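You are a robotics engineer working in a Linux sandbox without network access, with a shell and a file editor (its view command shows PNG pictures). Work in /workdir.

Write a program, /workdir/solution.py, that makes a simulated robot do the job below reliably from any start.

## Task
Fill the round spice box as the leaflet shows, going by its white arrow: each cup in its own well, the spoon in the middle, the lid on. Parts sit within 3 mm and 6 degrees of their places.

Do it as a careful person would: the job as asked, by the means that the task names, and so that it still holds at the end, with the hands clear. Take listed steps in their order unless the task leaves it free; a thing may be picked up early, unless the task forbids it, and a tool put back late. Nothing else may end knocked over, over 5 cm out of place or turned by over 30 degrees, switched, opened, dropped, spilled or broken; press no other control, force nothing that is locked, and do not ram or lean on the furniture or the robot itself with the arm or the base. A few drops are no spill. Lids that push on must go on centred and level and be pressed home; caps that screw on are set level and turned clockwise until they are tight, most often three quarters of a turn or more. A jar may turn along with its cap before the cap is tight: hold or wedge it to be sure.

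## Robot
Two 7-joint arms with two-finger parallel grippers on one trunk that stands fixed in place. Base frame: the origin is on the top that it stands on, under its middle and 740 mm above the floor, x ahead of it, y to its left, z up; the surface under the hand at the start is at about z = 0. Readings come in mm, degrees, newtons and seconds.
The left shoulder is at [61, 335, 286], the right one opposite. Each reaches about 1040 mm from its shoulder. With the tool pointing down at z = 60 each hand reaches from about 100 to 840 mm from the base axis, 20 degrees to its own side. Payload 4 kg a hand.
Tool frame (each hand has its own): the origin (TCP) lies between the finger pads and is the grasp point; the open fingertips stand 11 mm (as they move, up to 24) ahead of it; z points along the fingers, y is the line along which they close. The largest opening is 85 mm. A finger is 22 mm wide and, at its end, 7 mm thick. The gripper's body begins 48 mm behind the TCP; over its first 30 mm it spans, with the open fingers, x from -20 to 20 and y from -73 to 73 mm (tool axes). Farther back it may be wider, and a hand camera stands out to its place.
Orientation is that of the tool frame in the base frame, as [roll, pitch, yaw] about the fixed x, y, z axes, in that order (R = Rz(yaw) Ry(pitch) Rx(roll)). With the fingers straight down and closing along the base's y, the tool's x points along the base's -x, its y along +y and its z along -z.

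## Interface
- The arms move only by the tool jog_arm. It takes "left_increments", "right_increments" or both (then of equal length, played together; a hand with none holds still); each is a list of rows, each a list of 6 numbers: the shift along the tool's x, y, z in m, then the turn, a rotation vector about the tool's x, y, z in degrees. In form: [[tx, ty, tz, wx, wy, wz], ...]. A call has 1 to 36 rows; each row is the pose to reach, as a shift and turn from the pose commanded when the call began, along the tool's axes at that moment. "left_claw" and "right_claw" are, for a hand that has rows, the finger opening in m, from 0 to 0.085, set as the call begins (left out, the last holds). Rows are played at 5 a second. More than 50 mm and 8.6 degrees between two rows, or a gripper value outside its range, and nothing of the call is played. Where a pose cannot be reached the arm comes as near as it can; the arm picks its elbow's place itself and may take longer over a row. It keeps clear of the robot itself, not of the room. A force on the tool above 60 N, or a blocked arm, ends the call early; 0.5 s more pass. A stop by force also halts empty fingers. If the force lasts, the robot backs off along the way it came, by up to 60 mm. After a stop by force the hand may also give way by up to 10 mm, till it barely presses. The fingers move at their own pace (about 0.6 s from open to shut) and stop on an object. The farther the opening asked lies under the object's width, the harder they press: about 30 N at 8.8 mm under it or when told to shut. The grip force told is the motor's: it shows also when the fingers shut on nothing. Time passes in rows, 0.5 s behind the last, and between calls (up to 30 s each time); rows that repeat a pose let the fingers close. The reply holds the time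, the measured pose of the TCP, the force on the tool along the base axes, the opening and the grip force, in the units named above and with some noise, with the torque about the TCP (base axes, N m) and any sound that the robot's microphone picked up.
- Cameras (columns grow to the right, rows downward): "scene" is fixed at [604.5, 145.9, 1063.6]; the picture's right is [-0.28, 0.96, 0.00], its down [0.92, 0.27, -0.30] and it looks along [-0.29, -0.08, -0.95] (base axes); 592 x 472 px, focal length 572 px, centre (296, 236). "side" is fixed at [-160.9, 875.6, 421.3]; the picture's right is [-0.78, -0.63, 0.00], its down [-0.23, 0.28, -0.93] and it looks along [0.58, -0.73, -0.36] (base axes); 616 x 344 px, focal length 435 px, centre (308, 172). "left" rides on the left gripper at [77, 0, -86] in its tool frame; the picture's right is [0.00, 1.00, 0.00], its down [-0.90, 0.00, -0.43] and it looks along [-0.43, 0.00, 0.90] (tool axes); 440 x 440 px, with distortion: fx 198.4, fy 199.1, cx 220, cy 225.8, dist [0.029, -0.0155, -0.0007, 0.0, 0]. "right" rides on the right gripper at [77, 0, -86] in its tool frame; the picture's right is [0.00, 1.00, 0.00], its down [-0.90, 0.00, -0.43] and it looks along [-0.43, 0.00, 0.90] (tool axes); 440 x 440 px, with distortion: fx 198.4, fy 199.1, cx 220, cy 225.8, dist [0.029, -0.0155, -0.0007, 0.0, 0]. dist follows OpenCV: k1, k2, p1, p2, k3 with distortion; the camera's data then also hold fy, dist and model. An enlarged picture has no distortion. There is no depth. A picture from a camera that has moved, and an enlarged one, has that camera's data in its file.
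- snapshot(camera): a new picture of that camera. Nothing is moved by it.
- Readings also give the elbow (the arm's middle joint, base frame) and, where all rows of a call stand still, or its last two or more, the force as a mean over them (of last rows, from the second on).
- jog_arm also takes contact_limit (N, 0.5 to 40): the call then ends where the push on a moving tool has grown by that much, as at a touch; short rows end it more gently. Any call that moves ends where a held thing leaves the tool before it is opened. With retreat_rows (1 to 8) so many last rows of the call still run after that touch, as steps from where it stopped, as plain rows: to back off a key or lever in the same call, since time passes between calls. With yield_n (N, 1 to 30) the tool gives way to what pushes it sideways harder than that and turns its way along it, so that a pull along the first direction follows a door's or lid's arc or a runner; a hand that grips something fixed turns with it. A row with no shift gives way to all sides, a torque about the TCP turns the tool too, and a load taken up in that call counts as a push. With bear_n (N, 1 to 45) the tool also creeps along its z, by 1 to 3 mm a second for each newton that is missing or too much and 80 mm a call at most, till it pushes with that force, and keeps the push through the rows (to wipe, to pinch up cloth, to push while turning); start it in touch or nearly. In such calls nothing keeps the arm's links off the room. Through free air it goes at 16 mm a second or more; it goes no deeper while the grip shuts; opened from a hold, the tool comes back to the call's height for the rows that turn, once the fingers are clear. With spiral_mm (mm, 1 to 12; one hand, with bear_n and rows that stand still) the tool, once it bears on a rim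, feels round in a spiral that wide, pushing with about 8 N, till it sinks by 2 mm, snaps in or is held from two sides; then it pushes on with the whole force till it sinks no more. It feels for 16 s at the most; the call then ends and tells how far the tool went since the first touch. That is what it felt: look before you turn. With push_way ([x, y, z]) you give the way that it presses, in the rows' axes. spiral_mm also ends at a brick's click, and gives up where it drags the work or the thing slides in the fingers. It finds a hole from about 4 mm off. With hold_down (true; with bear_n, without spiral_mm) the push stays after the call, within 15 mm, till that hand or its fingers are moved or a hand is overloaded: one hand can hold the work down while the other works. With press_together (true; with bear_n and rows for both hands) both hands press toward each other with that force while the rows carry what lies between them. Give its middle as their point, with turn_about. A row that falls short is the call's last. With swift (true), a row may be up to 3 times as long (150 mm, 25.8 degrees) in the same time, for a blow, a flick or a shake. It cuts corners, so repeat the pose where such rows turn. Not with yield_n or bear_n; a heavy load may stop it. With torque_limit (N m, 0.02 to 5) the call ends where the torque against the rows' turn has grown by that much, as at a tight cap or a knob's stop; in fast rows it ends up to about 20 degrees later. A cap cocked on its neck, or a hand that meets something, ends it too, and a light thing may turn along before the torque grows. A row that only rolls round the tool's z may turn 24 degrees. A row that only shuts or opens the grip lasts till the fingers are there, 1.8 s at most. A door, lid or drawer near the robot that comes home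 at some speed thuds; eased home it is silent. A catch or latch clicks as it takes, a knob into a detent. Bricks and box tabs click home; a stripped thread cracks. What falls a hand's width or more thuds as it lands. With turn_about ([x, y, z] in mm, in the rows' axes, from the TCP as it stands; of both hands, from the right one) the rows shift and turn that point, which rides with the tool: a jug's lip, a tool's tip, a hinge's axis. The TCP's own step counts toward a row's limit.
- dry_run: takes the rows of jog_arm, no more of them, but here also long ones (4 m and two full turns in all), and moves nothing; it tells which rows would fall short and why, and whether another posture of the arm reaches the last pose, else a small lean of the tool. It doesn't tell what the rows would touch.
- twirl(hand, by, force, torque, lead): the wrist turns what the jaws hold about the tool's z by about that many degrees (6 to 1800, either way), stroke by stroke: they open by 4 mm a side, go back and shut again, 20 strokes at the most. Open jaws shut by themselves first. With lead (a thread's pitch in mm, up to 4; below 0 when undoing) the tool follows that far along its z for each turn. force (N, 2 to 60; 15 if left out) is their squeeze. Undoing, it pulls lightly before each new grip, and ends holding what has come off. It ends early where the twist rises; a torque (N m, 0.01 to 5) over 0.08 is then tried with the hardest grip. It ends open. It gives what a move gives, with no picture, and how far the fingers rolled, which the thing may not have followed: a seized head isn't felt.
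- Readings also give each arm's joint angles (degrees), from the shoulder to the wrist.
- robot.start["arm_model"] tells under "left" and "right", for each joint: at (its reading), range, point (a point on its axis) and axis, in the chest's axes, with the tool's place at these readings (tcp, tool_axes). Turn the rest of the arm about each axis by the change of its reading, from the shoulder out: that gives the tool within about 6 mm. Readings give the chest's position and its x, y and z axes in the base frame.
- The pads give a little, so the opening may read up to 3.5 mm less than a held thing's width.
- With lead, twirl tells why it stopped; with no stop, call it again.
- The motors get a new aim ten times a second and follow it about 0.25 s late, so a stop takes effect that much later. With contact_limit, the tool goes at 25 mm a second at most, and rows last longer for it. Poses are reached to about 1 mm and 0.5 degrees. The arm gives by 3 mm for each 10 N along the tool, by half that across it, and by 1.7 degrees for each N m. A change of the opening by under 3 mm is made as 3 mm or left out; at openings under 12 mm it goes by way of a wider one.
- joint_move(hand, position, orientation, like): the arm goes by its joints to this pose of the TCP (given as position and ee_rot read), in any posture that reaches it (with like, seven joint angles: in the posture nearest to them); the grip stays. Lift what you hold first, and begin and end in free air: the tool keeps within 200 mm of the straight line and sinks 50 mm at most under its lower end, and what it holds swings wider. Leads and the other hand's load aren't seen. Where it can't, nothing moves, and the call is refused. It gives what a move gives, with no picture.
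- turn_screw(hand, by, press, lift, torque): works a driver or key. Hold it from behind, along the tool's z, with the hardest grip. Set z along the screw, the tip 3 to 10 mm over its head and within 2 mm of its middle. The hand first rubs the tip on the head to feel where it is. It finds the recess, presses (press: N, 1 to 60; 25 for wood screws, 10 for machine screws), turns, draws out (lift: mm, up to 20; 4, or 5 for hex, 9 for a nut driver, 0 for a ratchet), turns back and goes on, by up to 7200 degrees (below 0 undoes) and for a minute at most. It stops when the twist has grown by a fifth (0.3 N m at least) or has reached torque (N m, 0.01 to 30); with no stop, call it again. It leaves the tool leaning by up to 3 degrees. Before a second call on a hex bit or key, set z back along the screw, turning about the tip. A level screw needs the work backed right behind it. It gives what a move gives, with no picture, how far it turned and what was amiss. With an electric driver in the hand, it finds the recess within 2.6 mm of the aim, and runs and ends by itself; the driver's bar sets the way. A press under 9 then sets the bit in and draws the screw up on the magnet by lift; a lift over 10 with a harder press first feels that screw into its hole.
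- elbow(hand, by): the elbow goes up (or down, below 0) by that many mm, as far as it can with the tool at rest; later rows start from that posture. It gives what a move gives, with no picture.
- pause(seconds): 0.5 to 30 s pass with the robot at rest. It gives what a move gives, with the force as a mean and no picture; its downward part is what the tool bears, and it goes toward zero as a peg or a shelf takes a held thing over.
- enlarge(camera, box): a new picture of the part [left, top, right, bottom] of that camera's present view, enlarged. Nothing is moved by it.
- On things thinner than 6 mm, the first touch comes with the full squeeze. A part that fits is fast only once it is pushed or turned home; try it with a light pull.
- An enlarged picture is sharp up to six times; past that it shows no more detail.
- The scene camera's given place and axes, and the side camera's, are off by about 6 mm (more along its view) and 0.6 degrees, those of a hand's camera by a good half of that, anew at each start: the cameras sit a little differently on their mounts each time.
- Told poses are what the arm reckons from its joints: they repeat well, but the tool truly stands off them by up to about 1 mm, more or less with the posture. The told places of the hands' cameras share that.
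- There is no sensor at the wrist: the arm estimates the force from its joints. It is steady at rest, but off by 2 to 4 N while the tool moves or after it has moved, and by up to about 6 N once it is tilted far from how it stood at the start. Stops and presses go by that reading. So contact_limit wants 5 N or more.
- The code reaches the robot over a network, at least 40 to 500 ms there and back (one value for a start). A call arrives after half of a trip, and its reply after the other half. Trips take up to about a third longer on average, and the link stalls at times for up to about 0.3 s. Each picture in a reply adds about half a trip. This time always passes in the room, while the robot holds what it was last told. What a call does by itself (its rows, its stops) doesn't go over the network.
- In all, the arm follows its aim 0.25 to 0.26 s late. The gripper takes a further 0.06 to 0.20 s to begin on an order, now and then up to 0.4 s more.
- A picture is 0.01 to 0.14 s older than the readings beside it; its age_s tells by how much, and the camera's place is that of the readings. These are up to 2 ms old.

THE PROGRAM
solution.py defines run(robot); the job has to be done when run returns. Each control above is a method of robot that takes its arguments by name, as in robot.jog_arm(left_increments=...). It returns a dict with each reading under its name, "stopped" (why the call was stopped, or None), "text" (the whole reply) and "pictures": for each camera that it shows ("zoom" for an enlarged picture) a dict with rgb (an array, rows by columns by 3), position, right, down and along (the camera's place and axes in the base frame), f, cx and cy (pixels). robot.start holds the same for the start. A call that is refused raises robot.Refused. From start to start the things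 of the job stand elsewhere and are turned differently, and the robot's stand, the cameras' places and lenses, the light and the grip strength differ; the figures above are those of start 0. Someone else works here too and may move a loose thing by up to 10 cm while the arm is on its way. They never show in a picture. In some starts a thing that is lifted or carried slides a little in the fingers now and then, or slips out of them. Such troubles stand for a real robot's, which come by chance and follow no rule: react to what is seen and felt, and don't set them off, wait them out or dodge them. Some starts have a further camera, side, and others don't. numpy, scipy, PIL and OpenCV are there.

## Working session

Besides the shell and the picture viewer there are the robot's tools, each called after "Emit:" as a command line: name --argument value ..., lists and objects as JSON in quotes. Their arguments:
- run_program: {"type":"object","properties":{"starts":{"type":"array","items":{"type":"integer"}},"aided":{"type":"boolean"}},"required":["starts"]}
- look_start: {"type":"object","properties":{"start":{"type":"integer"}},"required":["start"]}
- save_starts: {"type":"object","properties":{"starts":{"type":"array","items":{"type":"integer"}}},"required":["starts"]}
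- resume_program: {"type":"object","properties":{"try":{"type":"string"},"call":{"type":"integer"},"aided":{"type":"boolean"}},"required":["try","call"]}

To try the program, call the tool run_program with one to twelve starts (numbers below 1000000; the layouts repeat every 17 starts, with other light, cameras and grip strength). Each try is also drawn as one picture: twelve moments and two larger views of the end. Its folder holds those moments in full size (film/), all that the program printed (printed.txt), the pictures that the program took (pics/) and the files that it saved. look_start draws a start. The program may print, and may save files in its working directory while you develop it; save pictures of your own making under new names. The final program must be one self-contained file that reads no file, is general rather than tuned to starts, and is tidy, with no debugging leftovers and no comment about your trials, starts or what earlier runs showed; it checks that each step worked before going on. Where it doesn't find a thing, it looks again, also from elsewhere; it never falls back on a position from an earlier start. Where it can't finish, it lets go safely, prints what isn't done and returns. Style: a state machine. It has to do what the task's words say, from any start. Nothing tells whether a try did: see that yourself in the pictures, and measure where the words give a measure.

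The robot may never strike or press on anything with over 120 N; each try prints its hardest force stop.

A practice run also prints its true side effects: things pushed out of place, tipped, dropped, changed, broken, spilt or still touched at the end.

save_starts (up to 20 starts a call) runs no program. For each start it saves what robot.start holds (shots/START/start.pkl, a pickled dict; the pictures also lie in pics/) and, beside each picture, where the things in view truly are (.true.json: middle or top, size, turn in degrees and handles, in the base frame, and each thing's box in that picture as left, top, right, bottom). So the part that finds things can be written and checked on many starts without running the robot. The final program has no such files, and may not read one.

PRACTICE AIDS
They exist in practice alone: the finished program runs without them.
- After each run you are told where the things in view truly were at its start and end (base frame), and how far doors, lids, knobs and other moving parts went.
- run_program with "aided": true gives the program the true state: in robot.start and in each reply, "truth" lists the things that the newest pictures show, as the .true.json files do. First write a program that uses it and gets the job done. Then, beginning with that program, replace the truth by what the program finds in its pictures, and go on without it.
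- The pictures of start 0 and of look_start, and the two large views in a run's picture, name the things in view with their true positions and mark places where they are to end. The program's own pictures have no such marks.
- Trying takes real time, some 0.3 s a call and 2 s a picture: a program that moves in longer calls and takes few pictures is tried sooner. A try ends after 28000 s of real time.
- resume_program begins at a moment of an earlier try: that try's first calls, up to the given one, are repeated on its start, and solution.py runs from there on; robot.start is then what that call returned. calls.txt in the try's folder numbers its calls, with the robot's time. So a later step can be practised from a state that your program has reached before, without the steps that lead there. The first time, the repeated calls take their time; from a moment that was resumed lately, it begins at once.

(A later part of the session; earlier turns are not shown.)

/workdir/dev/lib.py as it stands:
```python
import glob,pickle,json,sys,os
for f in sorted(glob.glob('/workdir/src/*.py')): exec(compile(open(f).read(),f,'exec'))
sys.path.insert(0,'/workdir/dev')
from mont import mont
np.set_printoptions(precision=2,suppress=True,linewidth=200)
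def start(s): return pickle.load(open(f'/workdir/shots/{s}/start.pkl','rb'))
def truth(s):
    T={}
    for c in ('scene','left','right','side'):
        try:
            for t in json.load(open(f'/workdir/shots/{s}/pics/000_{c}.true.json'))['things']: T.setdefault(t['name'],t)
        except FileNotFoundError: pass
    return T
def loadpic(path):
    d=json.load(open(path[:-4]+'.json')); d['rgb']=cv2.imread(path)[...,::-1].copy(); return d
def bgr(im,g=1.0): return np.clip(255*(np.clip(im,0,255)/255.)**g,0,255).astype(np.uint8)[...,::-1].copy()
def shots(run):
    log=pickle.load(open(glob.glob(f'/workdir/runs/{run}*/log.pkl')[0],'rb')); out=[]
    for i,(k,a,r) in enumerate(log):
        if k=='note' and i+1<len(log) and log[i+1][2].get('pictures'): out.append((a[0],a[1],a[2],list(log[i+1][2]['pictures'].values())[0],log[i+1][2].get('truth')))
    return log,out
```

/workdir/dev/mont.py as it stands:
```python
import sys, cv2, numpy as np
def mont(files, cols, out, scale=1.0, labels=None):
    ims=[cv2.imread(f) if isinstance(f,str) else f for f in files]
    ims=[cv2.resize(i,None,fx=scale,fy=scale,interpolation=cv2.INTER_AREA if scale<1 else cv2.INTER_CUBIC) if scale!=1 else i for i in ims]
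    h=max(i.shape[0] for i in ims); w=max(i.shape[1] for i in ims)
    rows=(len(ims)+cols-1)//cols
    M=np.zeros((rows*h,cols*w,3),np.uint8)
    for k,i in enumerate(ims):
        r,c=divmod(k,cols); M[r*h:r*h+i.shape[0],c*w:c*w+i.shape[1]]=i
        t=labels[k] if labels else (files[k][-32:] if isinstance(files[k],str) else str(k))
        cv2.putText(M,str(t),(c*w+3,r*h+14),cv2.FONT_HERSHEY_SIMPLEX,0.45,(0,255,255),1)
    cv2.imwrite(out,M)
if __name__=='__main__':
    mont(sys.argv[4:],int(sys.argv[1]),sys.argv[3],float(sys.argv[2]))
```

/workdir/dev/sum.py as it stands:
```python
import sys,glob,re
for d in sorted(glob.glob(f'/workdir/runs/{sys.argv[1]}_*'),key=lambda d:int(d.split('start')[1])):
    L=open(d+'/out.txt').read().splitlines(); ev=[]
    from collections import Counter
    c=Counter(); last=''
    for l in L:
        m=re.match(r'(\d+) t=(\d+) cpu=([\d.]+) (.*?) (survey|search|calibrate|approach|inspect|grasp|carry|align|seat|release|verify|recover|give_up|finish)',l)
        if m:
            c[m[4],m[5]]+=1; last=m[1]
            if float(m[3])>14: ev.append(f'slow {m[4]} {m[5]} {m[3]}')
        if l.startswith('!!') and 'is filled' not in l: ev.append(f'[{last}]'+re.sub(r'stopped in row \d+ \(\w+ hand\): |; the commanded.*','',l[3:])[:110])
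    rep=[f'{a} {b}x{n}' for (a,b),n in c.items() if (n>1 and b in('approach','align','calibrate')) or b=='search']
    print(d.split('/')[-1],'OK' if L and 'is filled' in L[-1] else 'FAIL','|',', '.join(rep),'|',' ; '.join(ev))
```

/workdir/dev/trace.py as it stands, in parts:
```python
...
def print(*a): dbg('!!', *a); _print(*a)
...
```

Emit:
run_program --starts '[6,7,8,10,11,12,14,15,16,5]' --aided true

```text
start 6: the program ran to its end; ended at 574 s after 266 calls; force stops 0; side effects: none; picture: runs/013_start6/film.png
truly, at the start (base frame, mm): spice box middle [374.0, -144.0, 10.0], turned -49.0 degrees; turmeric cup middle [-16.0, -101.0, 16.0], turned 115.0 degrees; clove cup middle [188.0, 194.0, 20.0], turned -45.0 degrees; rose petal cup middle [-106.0, 14.0, 16.0], turned -35.0 degrees; cardamom cup middle [130.0, 136.0, 20.0], turned -45.0 degrees; chilli cup middle [247.0, 148.0, 20.0], turned -28.0 degrees; rock sugar cup middle [130.0, 20.0, 20.0], turned -45.0 degrees; cinnamon cup middle [246.0, 20.0, 20.0], turned -45.0 degrees; dried peel cup middle [304.0, 78.0, 20.0], turned -45.0 degrees; spice spoon middle [188.0, 78.0, 18.0], turned -45.0 degrees; clear lid middle [570.0, -304.0, 31.0], turned -45.0 degrees; spice box leaflet middle [543.0, 51.0, 133.0], turned -45.0 degrees; cup tray middle [188.0, 78.0, 7.0], turned -45.0 degrees
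truly, at the end (base frame, mm): spice box middle [374.0, -144.0, 10.0], turned -49.0 degrees; turmeric cup middle [444.0, -179.0, 24.0], turned 12.0 degrees; clove cup middle [449.0, -120.0, 24.0], turned -19.0 degrees; rose petal cup middle [410.0, -75.0, 24.0], turned -34.0 degrees; cardamom cup middle [350.0, -70.0, 24.0], turned -1.0 degrees; chilli cup middle [305.0, -109.0, 24.0], turned 42.0 degrees; rock sugar cup middle [300.0, -168.0, 24.0], turned -119.0 degrees; cinnamon cup middle [339.0, -213.0, 24.0], turned -37.0 degrees; dried peel cup middle [398.0, -218.0, 24.0], turned -31.0 degrees; spice spoon middle [374.0, -143.0, 22.0], turned -50.0 degrees; clear lid middle [374.0, -143.0, 43.0], turned -13.0 degrees
The box is filled and its lid is on.

start 7: the program ran to its end; ended at 390 s after 212 calls; force stops 0; side effects: none; picture: runs/013_start7/film.png
truly, at the start (base frame, mm): spice box middle [374.0, -53.0, 10.0], turned -97.0 degrees; turmeric cup middle [306.0, 140.0, 20.0], turned -90.0 degrees; clove cup middle [470.0, 304.0, 20.0], turned -90.0 degrees; rose petal cup middle [177.0, 357.0, 16.0], turned -173.0 degrees; cardamom cup middle [388.0, 304.0, 20.0], turned -90.0 degrees; chilli cup middle [470.0, 222.0, 20.0], turned -90.0 degrees; rock sugar cup middle [298.0, 270.0, 20.0], turned -150.0 degrees; cinnamon cup middle [404.0, 125.0, 20.0], turned -11.0 degrees; dried peel cup middle [470.0, 140.0, 20.0], turned -90.0 degrees; spice spoon middle [388.0, 222.0, 18.0], turned -90.0 degrees; clear lid middle [386.0, -316.0, 31.0], turned -88.0 degrees; cup tray middle [388.0, 222.0, 7.0], turned -90.0 degrees; napkin middle [315.0, 443.0, 20.0], its own corners [[324.0, 457.0, 1.0], [218.0, 387.0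, 3.0], [215.0, 483.0, 8.0], [319.0, 418.0, 54.0]], 19% lying open; spice box leaflet middle [632.0, -29.0, 133.0], turned -90.0 degrees
truly, at the end (base frame, mm): spice box middle [374.0, -53.0, 10.0], turned -97.0 degrees; turmeric cup middle [394.0, -128.0, 24.0], turned -112.0 degrees; clove cup middle [442.0, -92.0, 24.0], turned -88.0 degrees; rose petal cup middle [449.0, -33.0, 24.0], turned -64.0 degrees; cardamom cup middle [412.0, 15.0, 24.0], turned -126.0 degrees; chilli cup middle [353.0, 21.0, 24.0], turned -128.0 degrees; rock sugar cup middle [305.0, -16.0, 24.0], turned 152.0 degrees; cinnamon cup middle [298.0, -74.0, 24.0], turned -30.0 degrees; dried peel cup middle [335.0, -121.0, 24.0], turned -130.0 degrees; spice spoon middle [374.0, -53.0, 22.0], turned -97.0 degrees; clear lid middle [373.0, -53.0, 43.0], turned -42.0 degrees; napkin middle [315.0, 443.0, 20.0], its own corners [[324.0, 457.0, 1.0], [218.0, 387.0, 3.0], [215.0, 483.0, 8.0], [319.0, 418.0, 54.0]], 19% lying open; cup tray middle [388.0, 222.0, 7.0], turned -90.0 degrees
The box is filled and its lid is on.

start 8: the program ran to its end; ended at 412 s after 211 calls; force stops 0; side effects: none; picture: runs/013_start8/film.png
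truly, at the start (base frame, mm): spice box middle [357.0, -75.0, 10.0], turned -90.0 degrees; turmeric cup middle [153.0, 259.0, 16.0], turned -34.0 degrees; clove cup middle [465.0, 316.0, 20.0], turned -91.0 degrees; rose petal cup middle [301.0, 318.0, 20.0], turned -91.0 degrees; cardamom cup middle [383.0, 317.0, 20.0], turned -91.0 degrees; chilli cup middle [464.0, 234.0, 20.0], turned -91.0 degrees; rock sugar cup middle [300.0, 236.0, 20.0], turned -91.0 degrees; cinnamon cup middle [381.0, 139.0, 20.0], turned -144.0 degrees; dried peel cup middle [463.0, 152.0, 20.0], turned -91.0 degrees; spice spoon middle [382.0, 235.0, 18.0], turned -91.0 degrees; clear lid middle [388.0, -318.0, 31.0], turned -90.0 degrees; spice box leaflet middle [631.0, -33.0, 133.0], turned -91.0 degrees; cup tray middle [382.0, 235.0, 7.0], turned -91.0 degrees; napkin middle [315.0, 443.0, 20.0], its own corners [[324.0, 457.0, 1.0], [218.0, 387.0, 3.0], [215.0, 483.0, 8.0], [319.0, 418.0, 54.0]], 19% lying open
truly, at the end (base frame, mm): spice box middle [357.0, -75.0, 10.0], turned -90.0 degrees; turmeric cup middle [387.0, -147.0, 24.0], turned 55.0 degrees; clove cup middle [429.0, -105.0, 24.0], turned -96.0 degrees; rose petal cup middle [428.0, -45.0, 24.0], turned -145.0 degrees; cardamom cup middle [387.0, -2.0, 24.0], turned -125.0 degrees; chilli cup middle [327.0, -3.0, 24.0], turned -137.0 degrees; rock sugar cup middle [285.0, -45.0, 24.0], turned -9.0 degrees; cinnamon cup middle [285.0, -104.0, 24.0], turned 142.0 degrees; dried peel cup middle [327.0, -147.0, 24.0], turned -141.0 degrees; spice spoon middle [357.0, -75.0, 22.0], turned -90.0 degrees; clear lid middle [357.0, -75.0, 43.0], turned -42.0 degrees; napkin middle [315.0, 443.0, 20.0], its own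 corners [[324.0, 457.0, 1.0], [218.0, 387.0, 3.0], [215.0, 483.0, 8.0], [319.0, 418.0, 54.0]], 19% lying open; cup tray middle [382.0, 235.0, 7.0], turned -91.0 degrees
The box is filled and its lid is on.

start 10: the program ran to its end; ended at 415 s after 214 calls; force stops 0; side effects: none; picture: runs/013_start10/film.png
truly, at the start (base frame, mm): spice box middle [302.0, -145.0, 10.0], turned -92.0 degrees; turmeric cup middle [256.0, 40.0, 20.0], turned -90.0 degrees; clove cup middle [420.0, 204.0, 20.0], turned -90.0 degrees; rose petal cup middle [162.0, 191.0, 16.0], turned -29.0 degrees; cardamom cup middle [339.0, 219.0, 20.0], turned -93.0 degrees; chilli cup middle [420.0, 122.0, 20.0], turned -90.0 degrees; rock sugar cup middle [177.0, 95.0, 16.0], turned -67.0 degrees; cinnamon cup middle [338.0, 40.0, 20.0], turned -90.0 degrees; dried peel cup middle [420.0, 40.0, 20.0], turned -90.0 degrees; spice spoon middle [338.0, 122.0, 18.0], turned -90.0 degrees; clear lid middle [324.0, -405.0, 31.0], turned -91.0 degrees; spice box leaflet middle [570.0, -148.0, 133.0], turned -90.0 degrees; cup tray middle [338.0, 122.0, 7.0], turned -90.0 degrees; napkin middle [265.0, 343.0, 20.0], its own corners [[274.0, 357.0, 1.0], [168.0, 287.0, 3.0], [165.0, 383.0, 8.0], [269.0, 318.0, 54.0]], 19% lying open
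truly, at the end (base frame, mm): spice box middle [302.0, -145.0, 10.0], turned -92.0 degrees; turmeric cup middle [330.0, -218.0, 24.0], turned -84.0 degrees; clove cup middle [373.0, -178.0, 24.0], turned -98.0 degrees; rose petal cup middle [375.0, -117.0, 24.0], turned -14.0 degrees; cardamom cup middle [334.0, -74.0, 24.0], turned -117.0 degrees; chilli cup middle [275.0, -72.0, 24.0], turned -86.0 degrees; rock sugar cup middle [231.0, -113.0, 24.0], turned -63.0 degrees; cinnamon cup middle [229.0, -173.0, 24.0], turned -44.0 degrees; dried peel cup middle [270.0, -216.0, 24.0], turned 62.0 degrees; spice spoon middle [303.0, -144.0, 22.0], turned -92.0 degrees; clear lid middle [302.0, -145.0, 43.0], turned -26.0 degrees; napkin middle [265.0, 343.0, 20.0], its own corners [[274.0, 357.0, 1.0], [168.0, 287.0, 3.0], [165.0, 383.0, 8.0], [269.0, 318.0, 54.0]], 19% lying open; cup tray middle [338.0, 122.0, 7.0], turned -90.0 degrees
The box is filled and its lid is on.

start 11: the program ran to its end; ended at 495 s after 230 calls; force stops 0; side effects: none; picture: runs/013_start11/film.png
truly, at the start (base frame, mm): spice box middle [358.0, 58.0, 10.0], turned -86.0 degrees; turmeric cup middle [306.0, 240.0, 20.0], turned -90.0 degrees; clove cup middle [470.0, 404.0, 20.0], turned -90.0 degrees; rose petal cup middle [128.0, 455.0, 16.0], turned 115.0 degrees; cardamom cup middle [388.0, 404.0, 20.0], turned -90.0 degrees; chilli cup middle [470.0, 322.0, 20.0], turned -90.0 degrees; rock sugar cup middle [306.0, 372.0, 20.0], turned 176.0 degrees; cinnamon cup middle [388.0, 240.0, 20.0], turned -90.0 degrees; dried peel cup middle [470.0, 240.0, 20.0], turned -90.0 degrees; spice spoon middle [388.0, 322.0, 18.0], turned -90.0 degrees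; clear lid middle [379.0, -212.0, 31.0], turned -81.0 degrees; napkin middle [315.0, 543.0, 20.0], its own corners [[324.0, 557.0, 1.0], [218.0, 487.0, 3.0], [215.0, 583.0, 8.0], [319.0, 518.0, 54.0]], 19% lying open; spice box leaflet middle [621.0, 35.0, 133.0], turned -90.0 degrees; cup tray middle [388.0, 322.0, 7.0], turned -90.0 degrees; letter p tile middle [536.0, 569.0, -159.0], turned -90.0 degrees; letter h tile middle [598.0, 569.0, -159.0], turned -90.0 degrees
truly, at the end (base frame, mm): spice box middle [358.0, 58.0, 10.0], turned -86.0 degrees; turmeric cup middle [393.0, -11.0, 24.0], turned -82.0 degrees; clove cup middle [433.0, 33.0, 24.0], turned -125.0 degrees; rose petal cup middle [427.0, 93.0, 24.0], turned 36.0 degrees; cardamom cup middle [382.0, 132.0, 24.0], turned -139.0 degrees; chilli cup middle [323.0, 127.0, 24.0], turned -106.0 degrees; rock sugar cup middle [284.0, 82.0, 24.0], turned 106.0 degrees; cinnamon cup middle [287.0, 23.0, 24.0], turned 176.0 degrees; dried peel cup middle [333.0, -17.0, 24.0], turned -130.0 degrees; spice spoon middle [358.0, 59.0, 22.0], turned -86.0 degrees; clear lid middle [357.0, 59.0, 43.0], turned -55.0 degrees; napkin middle [315.0, 543.0, 20.0], its own corners [[324.0, 557.0, 1.0], [218.0, 487.0, 3.0], [215.0, 583.0, 8.0], [319.0, 518.0, 54.0]], 19% lying open; cup tray middle [388.0, 322.0, 7.0], turned -90.0 degrees
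The box is filled and its lid is on.

start 12: the program ran to its end; ended at 382 s after 215 calls; force stops 0; side effects: none; picture: runs/013_start12/film.png
truly, at the start (base frame, mm): spice box middle [374.0, -51.0, 10.0], turned -85.0 degrees; turmeric cup middle [212.0, 179.0, 16.0], turned -154.0 degrees; clove cup middle [470.0, 304.0, 20.0], turned -90.0 degrees; rose petal cup middle [306.0, 304.0, 20.0], turned -90.0 degrees; cardamom cup middle [388.0, 304.0, 20.0], turned -90.0 degrees; chilli cup middle [485.0, 209.0, 20.0], turned -161.0 degrees; rock sugar cup middle [174.0, 258.0, 16.0], turned -160.0 degrees; cinnamon cup middle [388.0, 140.0, 20.0], turned -90.0 degrees; dried peel cup middle [470.0, 140.0, 20.0], turned -90.0 degrees; spice spoon middle [388.0, 222.0, 18.0], turned -90.0 degrees; clear lid middle [394.0, -314.0, 31.0], turned -92.0 degrees; spice box leaflet middle [627.0, -59.0, 133.0], turned -89.0 degrees; cup tray middle [388.0, 222.0, 7.0], turned -90.0 degrees; napkin middle [315.0, 443.0, 20.0], its own corners [[324.0, 457.0, 1.0], [218.0, 387.0, 3.0], [215.0, 483.0, 8.0], [319.0, 418.0, 54.0]], 19% lying open
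truly, at the end (base frame, mm): spice box middle [374.0, -51.0, 10.0], turned -85.0 degrees; turmeric cup middle [409.0, -121.0, 24.0], turned -67.0 degrees; clove cup middle [447.0, -75.0, 24.0], turned -96.0 degrees; rose petal cup middle [444.0, -16.0, 24.0], turned -94.0 degrees; cardamom cup middle [397.0, 23.0, 24.0], turned -126.0 degrees; chilli cup middle [338.0, 18.0, 24.0], turned -158.0 degrees; rock sugar cup middle [299.0, -28.0, 24.0], turned 158.0 degrees; cinnamon cup middle [305.0, -87.0, 24.0], turned -174.0 degrees; dried peel cup middle [350.0, -125.0, 24.0], turned -130.0 degrees; spice spoon middle [373.0, -52.0, 22.0], turned -85.0 degrees; clear lid middle [373.0, -50.0, 43.0], turned -46.0 degrees; napkin middle [315.0, 443.0, 20.0], its own corners [[324.0, 457.0, 1.0], [218.0, 387.0, 3.0], [215.0, 483.0, 8.0], [319.0, 418.0, 54.0]], 19% lying open; cup tray middle [388.0, 222.0, 7.0], turned -90.0 degrees
The box is filled and its lid is on.

start 14: the program ran to its end; ended at 498 s after 236 calls; force stops 0; side effects: none; picture: runs/013_start14/film.png
truly, at the start (base frame, mm): spice box middle [383.0, -155.0, 10.0], turned -88.0 degrees; turmeric cup middle [306.0, 40.0, 20.0], turned -90.0 degrees; clove cup middle [470.0, 204.0, 20.0], turned -90.0 degrees; rose petal cup middle [168.0, 263.0, 16.0], turned -67.0 degrees; cardamom cup middle [407.0, 202.0, 20.0], turned -84.0 degrees; chilli cup middle [449.0, 128.0, 20.0], turned 24.0 degrees; rock sugar cup middle [85.0, 231.0, 16.0], turned 44.0 degrees; cinnamon cup middle [388.0, 40.0, 20.0], turned -90.0 degrees; dried peel cup middle [470.0, 40.0, 20.0], turned -90.0 degrees; spice spoon middle [388.0, 122.0, 18.0], turned -90.0 degrees; clear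 lid middle [371.0, -410.0, 31.0], turned -91.0 degrees; spice box leaflet middle [620.0, -148.0, 133.0], turned -90.0 degrees; cup tray middle [388.0, 122.0, 7.0], turned -90.0 degrees; napkin middle [315.0, 343.0, 20.0], its own corners [[324.0, 357.0, 1.0], [218.0, 287.0, 3.0], [215.0, 383.0, 8.0], [319.0, 318.0, 54.0]], 19% lying open
truly, at the end (base frame, mm): spice box middle [383.0, -155.0, 10.0], turned -88.0 degrees; turmeric cup middle [415.0, -226.0, 24.0], turned 180.0 degrees; clove cup middle [457.0, -182.0, 24.0], turned -116.0 degrees; rose petal cup middle [454.0, -123.0, 24.0], turned 83.0 degrees; cardamom cup middle [411.0, -82.0, 24.0], turned -112.0 degrees; chilli cup middle [360.0, -24.0, 23.0], turned 47.0 degrees; rock sugar cup middle [310.0, -128.0, 24.0], turned -174.0 degrees; cinnamon cup middle [313.0, -188.0, 24.0], turned -80.0 degrees; dried peel cup middle [356.0, -228.0, 24.0], turned -108.0 degrees; spice spoon middle [388.0, 122.0, 18.0], turned -90.0 degrees; clear lid middle [371.0, -410.0, 31.0], turned -91.0 degrees; napkin middle [315.0, 343.0, 20.0], its own corners [[324.0, 357.0, 1.0], [218.0, 287.0, 3.0], [215.0, 383.0, 8.0], [319.0, 318.0, 54.0]], 19% lying open; cup tray middle [388.0, 122.0, 7.0], turned -90.0 degrees
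chilli: stopped in row 10 (right hand): the held thing left the tool; the commanded pose is now the measured one
chilli: it is not where it was seen
chilli: it is not where it was seen
chilli: it is not where it was seen
chilli: it is not where it was seen
Not done: chilli, spoon, lid

start 15: the program ran to its end; ended at 429 s after 230 calls; force stops 0; side effects: none; picture: runs/013_start15/film.png
truly, at the start (base frame, mm): spice box middle [355.0, -65.0, 10.0], turned -93.0 degrees; turmeric cup middle [212.0, 98.0, 16.0], turned -99.0 degrees; clove cup middle [474.0, 317.0, 20.0], turned 13.0 degrees; rose petal cup middle [302.0, 292.0, 20.0], turned -160.0 degrees; cardamom cup middle [388.0, 304.0, 20.0], turned -90.0 degrees; chilli cup middle [441.0, 240.0, 20.0], turned -89.0 degrees; rock sugar cup middle [176.0, 271.0, 16.0], turned 146.0 degrees; cinnamon cup middle [388.0, 140.0, 20.0], turned -90.0 degrees; dried peel cup middle [470.0, 140.0, 20.0], turned -90.0 degrees; spice spoon middle [388.0, 222.0, 18.0], turned -90.0 degrees; clear lid middle [388.0, -318.0, 31.0], turned -90.0 degrees; spice box leaflet middle [620.0, -48.0, 133.0], turned -90.0 degrees; napkin middle [315.0, 443.0, 20.0], its own corners [[324.0, 457.0, 1.0], [218.0, 387.0, 3.0], [215.0, 483.0, 8.0], [319.0, 418.0, 54.0]], 19% lying open; cup tray middle [388.0, 222.0, 7.0], turned -90.0 degrees
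truly, at the end (base frame, mm): spice box middle [355.0, -65.0, 10.0], turned -93.0 degrees; turmeric cup middle [381.0, -138.0, 24.0], turned -99.0 degrees; clove cup middle [426.0, -99.0, 24.0], turned 5.0 degrees; rose petal cup middle [429.0, -39.0, 24.0], turned 174.0 degrees; cardamom cup middle [389.0, 6.0, 24.0], turned -126.0 degrees; chilli cup middle [329.0, 9.0, 24.0], turned -98.0 degrees; rock sugar cup middle [284.0, -32.0, 24.0], turned -95.0 degrees; cinnamon cup middle [281.0, -91.0, 24.0], turned -80.0 degrees; dried peel cup middle [322.0, -136.0, 24.0], turned -122.0 degrees; spice spoon middle [355.0, -66.0, 22.0], turned -93.0 degrees; clear lid middle [355.0, -65.0, 43.0], turned -42.0 degrees; napkin middle [315.0, 443.0, 20.0], its own corners [[324.0, 457.0, 1.0], [218.0, 387.0, 3.0], [215.0, 483.0, 8.0], [319.0, 418.0, 54.0]], 19% lying open; cup tray middle [388.0, 222.0, 7.0], turned -90.0 degrees
rock sugar: the fingers did not get hold of it
The box is filled and its lid is on.

start 16: the program ran to its end; ended at 404 s after 230 calls; force stops 0; side effects: none; picture: runs/013_start16/film.png
truly, at the start (base frame, mm): spice box middle [351.0, -74.0, 10.0], turned -91.0 degrees; turmeric cup middle [306.0, 140.0, 20.0], turned -90.0 degrees; clove cup middle [470.0, 304.0, 20.0], turned -90.0 degrees; rose petal cup middle [179.0, 395.0, 16.0], turned 9.0 degrees; cardamom cup middle [348.0, 310.0, 20.0], turned -117.0 degrees; chilli cup middle [466.0, 233.0, 20.0], turned -171.0 degrees; rock sugar cup middle [306.0, 222.0, 20.0], turned -90.0 degrees; cinnamon cup middle [388.0, 140.0, 20.0], turned -90.0 degrees; dried peel cup middle [470.0, 140.0, 20.0], turned -90.0 degrees; spice spoon middle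 [388.0, 222.0, 18.0], turned -90.0 degrees; clear lid middle [388.0, -318.0, 31.0], turned -90.0 degrees; napkin middle [315.0, 443.0, 20.0], its own corners [[324.0, 457.0, 1.0], [218.0, 387.0, 3.0], [215.0, 483.0, 8.0], [319.0, 418.0, 54.0]], 19% lying open; spice box leaflet middle [620.0, -48.0, 133.0], turned -90.0 degrees; cup tray middle [388.0, 222.0, 7.0], turned -90.0 degrees
truly, at the end (base frame, mm): spice box middle [350.0, -73.0, 10.0], turned -91.0 degrees; turmeric cup middle [379.0, -147.0, 24.0], turned -92.0 degrees; clove cup middle [422.0, -104.0, 24.0], turned -138.0 degrees; rose petal cup middle [423.0, -45.0, 24.0], turned 118.0 degrees; cardamom cup middle [382.0, -1.0, 24.0], turned -155.0 degrees; chilli cup middle [321.0, -1.0, 24.0], turned -177.0 degrees; rock sugar cup middle [278.0, -41.0, 24.0], turned -152.0 degrees; cinnamon cup middle [278.0, -102.0, 24.0], turned -174.0 degrees; dried peel cup middle [319.0, -145.0, 24.0], turned -120.0 degrees; spice spoon middle [351.0, -73.0, 22.0], turned -91.0 degrees; clear lid middle [350.0, -73.0, 43.0], turned -10.0 degrees; napkin middle [315.0, 443.0, 20.0], its own corners [[324.0, 457.0, 1.0], [218.0, 387.0, 3.0], [215.0, 483.0, 8.0], [319.0, 418.0, 54.0]], 19% lying open; cup tray middle [388.0, 222.0, 7.0], turned -90.0 degrees
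lid: the fingers did not get hold of it
The box is filled and its lid is on.

start 5: the program ran to its end; ended at 385 s after 225 calls; force stops 0; side effects: none; picture: runs/013_start5/film.png
truly, at the start (base frame, mm): spice box middle [377.0, -49.0, 10.0], turned -88.0 degrees; turmeric cup middle [170.0, 120.0, 16.0], turned -54.0 degrees; clove cup middle [470.0, 304.0, 20.0], turned -90.0 degrees; rose petal cup middle [177.0, 315.0, 16.0], turned 73.0 degrees; cardamom cup middle [388.0, 304.0, 20.0], turned -90.0 degrees; chilli cup middle [439.0, 230.0, 20.0], turned -90.0 degrees; rock sugar cup middle [306.0, 222.0, 20.0], turned -90.0 degrees; cinnamon cup middle [400.0, 132.0, 20.0], turned 148.0 degrees; dried peel cup middle [470.0, 140.0, 20.0], turned -90.0 degrees; spice spoon middle [388.0, 222.0, 18.0], turned -90.0 degrees; clear lid middle [359.0, -317.0, 31.0], turned -87.0 degrees; spice box leaflet middle [620.0, -48.0, 133.0], turned -90.0 degrees; napkin middle [315.0, 443.0, 20.0], its own corners [[324.0, 457.0, 1.0], [218.0, 387.0, 3.0], [215.0, 483.0, 8.0], [319.0, 418.0, 54.0]], 19% lying open; cup tray middle [388.0, 222.0, 7.0], turned -90.0 degrees
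truly, at the end (base frame, mm): spice box middle [377.0, -49.0, 10.0], turned -88.0 degrees; turmeric cup middle [410.0, -120.0, 24.0], turned 42.0 degrees; clove cup middle [450.0, -75.0, 24.0], turned -96.0 degrees; rose petal cup middle [447.0, -16.0, 24.0], turned -157.0 degrees; cardamom cup middle [404.0, 25.0, 24.0], turned -124.0 degrees; chilli cup middle [344.0, 22.0, 24.0], turned -66.0 degrees; rock sugar cup middle [303.0, -21.0, 24.0], turned -112.0 degrees; cinnamon cup middle [306.0, -82.0, 24.0], turned 148.0 degrees; dried peel cup middle [350.0, -122.0, 24.0], turned -110.0 degrees; spice spoon middle [377.0, -48.0, 22.0], turned -88.0 degrees; clear lid middle [376.0, -49.0, 43.0], turned -52.0 degrees; napkin middle [315.0, 443.0, 20.0], its own corners [[324.0, 457.0, 1.0], [218.0, 387.0, 3.0], [215.0, 483.0, 8.0], [319.0, 418.0, 54.0]], 19% lying open; cup tray middle [388.0, 222.0, 7.0], turned -90.0 degrees
rock sugar: the fingers did not get hold of it
The box is filled and its lid is on.
```

```bash
cd /workdir; export OMP_NUM_THREADS=1; python dev/sum.py 013 | cut -c1-260; for s in 15 16 5; do grep -B7 -A9 "did not get hold" runs/013_start$s/out.txt | grep -v "d=\[.\?0\.[0-9 ] \+.\?0\.[0-9 ] \+.\?0\.[0-9 ]\] rot=.*XX" | cut -c1-110 | grep -E "measure|approach|grasp" | awk 'NR!=2 && NR!=6'; done; cat > dev/sh.py <<'E'
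exec(open('/workdir/dev/lib.py').read())
def load(run): return pickle.load(open(glob.glob(f'/workdir/runs/{run}/log.pkl')[0],'rb'))
def pics(log,a=0,b=None):
    st=None
    for i,(k,ar,r) in enumerate(log):
        if k=='note': st=ar
        elif r.get('pictures') and k!='start' and i>=a and (b is None or i<=b): yield i,st,list(r['pictures'].values())[0],r.get('truth')
if __name__=='__main__':
    log=load(sys.argv[1]); P=list(pics(log,int(sys.argv[2]),int(sys.argv[3])))[:int(sys.argv[4]) if len(sys.argv)>4 else 8]
    mont([cv2.resize(bgr(p[2]['rgb']),(340,340),interpolation=cv2.INTER_AREA) for p in P],4,'pics/m.png',labels=[f'{p[0]} {p[1][0]} {p[1][1]}' for p in P])
E
grep -n "chilli" runs/013_start14/out.txt | head -12 | cut -c1-100
```

```text
013_start5 OK | rose petal approachx2, rock sugar approachx2, lid approachx2 | [194]rock sugar: the fingers did not get hold of it
013_start6 OK | rose petal searchx8 | 
013_start7 OK |  | 
013_start8 OK |  | 
013_start10 OK |  | 
013_start11 OK | rose petal searchx3 | 
013_start12 OK | rose petal approachx2 | 
013_start14 FAIL | chilli approachx5, chilli searchx12 | [242]chilli: the held thing left the tool ; [251]chilli: it is not where it was seen ; [272]chilli: it is not where it was seen ; [282]chilli: it is not where it was seen ; [297]chilli: it is not where i
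013_start15 OK | cardamom approachx2, dried peel approachx2, rock sugar approachx2 | [202]rock sugar: the fingers did not get hold of it
013_start16 OK | rose petal approachx2, lid approachx2 | [297]lid: the fingers did not get hold of it
      measure at [281.4 -90.4   8.3] d=[-0.  0. -0.] rot=[0. 0. 0.] share=1.00
      measure at [176.5 271.6  -0.6] d=[ 0.2 -0.6 -2.7] rot=[ 0.1  0.  -0. ] share=0.88
      measure at [176.5 271.6  -0.8] d=[-0.  -0.  -0.2] rot=[ 0.  0. -0.] share=0.88
202 t=269 cpu=0.0 rock sugar grasp 
      measure at [124.1 239.4  -2.1] d=[-0.1 -0.8 -4. ] rot=[-0.1  0.  -0. ] share=0.75
      measure at [124.3 239.4  -3.4] d=[ 0.2 -0.  -1.3] rot=[-0.1 -0.1 -0. ] share=0.85
217 t=285 cpu=0.0 rock sugar grasp 
291 t=355 cpu=0.7 lid approach [ 384.9 -315.4   70.8  300.     0. ] cost 40
      measure at [ 389.6 -318.2    0.3] d=[ 0. -0.  0.] rot=[ 0. -0. -0.] share=0.82
297 t=364 cpu=0.0 lid grasp 
306 t=374 cpu=0.8 lid approach [ 297.5 -326.1   73.2  210.    12. ] cost 60
      measure at [ 293.6 -327.2    0.2] d=[-0.  0.  0.] rot=[ 0. -0.  0.] share=0.95
312 t=384 cpu=0.0 lid grasp 
      measure at [305.9 -82.2   8.4] d=[ 0. -0.  0.] rot=[ 0. -0. -0.] share=1.00
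      measure at [306.9 221.6   6.2] d=[-0.1 -1.6  4. ] rot=[ 0.8 -0.1  0. ] share=0.90
      measure at [307.2 221.7   6.5] d=[0.3 0.1 0.4] rot=[ 0.3 -0.2 -0. ] share=0.92
194 t=240 cpu=0.0 rock sugar grasp 
      measure at [301.1 135.3   5.7] d=[ 0.9 -0.9  3.1] rot=[0.8 0.  0. ] share=0.90
      measure at [301.3 135.4   6. ] d=[0.2 0.1 0.3] rot=[ 0.3 -0.2 -0. ] share=0.88
209 t=254 cpu=0.0 rock sugar grasp 
1:1 t=16 cpu=11.1 leaflet survey wells ['cardamom', 'rose petal', 'clove', 'turmeric', 'dried peel',
109:230 t=324 cpu=0.6 chilli approach [449.4 129.1  38.3  30.    0. ] cost 53
112:234 t=324 cpu=0.3 chilli inspect 
113:237 t=334 cpu=0.0 chilli grasp 
115:242 t=337 cpu=0.4 chilli carry 
116:!! chilli: stopped in row 10 (right hand): the held thing left the tool; the commanded pose is n
117:244 t=339 cpu=1.1 chilli recover 
118:248 t=347 cpu=0.6 chilli approach [357.1 -29.8  37.9 100.    0. ] cost 56
121:251 t=347 cpu=0.8 chilli inspect 
122:!! chilli: it is not where it was seen
123:254 t=350 cpu=1.4 chilli recover 
124:258 t=357 cpu=2.3 chilli search 
```

```bash
cd /workdir; export OMP_NUM_THREADS=1; python dev/sh.py 013_start14 244 275 4; sed -n 119,120p runs/013_start14/out.txt; python - <<'E'
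exec(open('/workdir/dev/sh.py').read().split("if __name__")[0])
log=load('013_start14')
for i,st,p,t in list(pics(log,244,260))[:1]: print([x for x in t if 'chilli' in x['name']])
E
```

```text
      measure at [359.4 -29.1   2.3] d=[2.3 0.7 0.1] rot=[-0.1  0.2 -0. ] share=0.19
      measure at [359.5 -28.1   2. ] d=[ 0.1  1.1 -0.3] rot=[-0.1  0.   0. ] share=0.21
[{'name': 'chilli cup', 'centre': [360.0, -24.0, 23.0], 'size': [48.0, 48.0, 32.0], 'yaw': 47.0, 'tilt': 21, 'foot_top_z': [-4.0, 50.0]}]
```

View /workdir/pics/m.png

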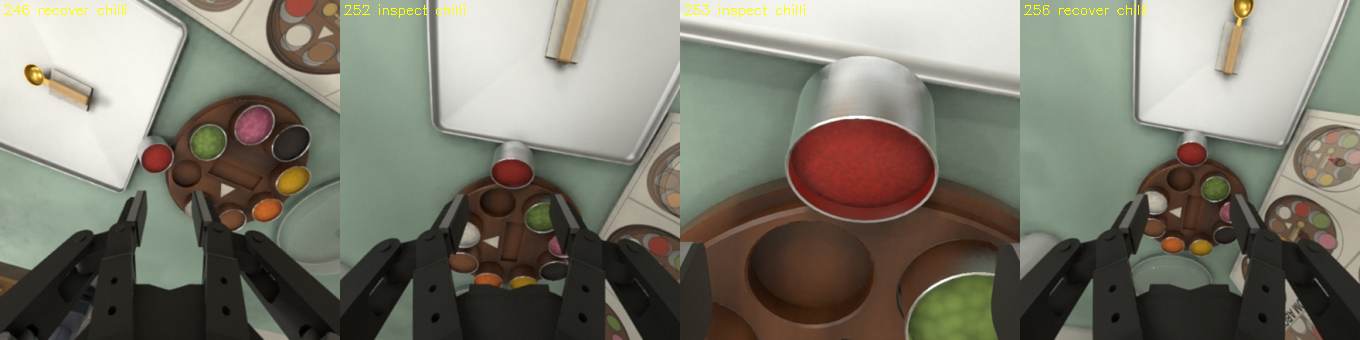

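```bash
cd /workdir; export OMP_NUM_THREADS=1; python - <<'E'
exec(open('/workdir/dev/sh.py').read().split("if __name__")[0])
P=[]
for run in ('013_start6','013_start11'):
    P+=[p for p in pics(load(run)) if p[1][0]=='search']
mont([cv2.resize(bgr(p[2]['rgb']),(250,250),interpolation=cv2.INTER_AREA) for p in P],6,'pics/m.png',labels=[f"{p[0]} {any('rose' in t['name'] for t in p[3])}" for p in P])
E
```

```text
(no output)
```

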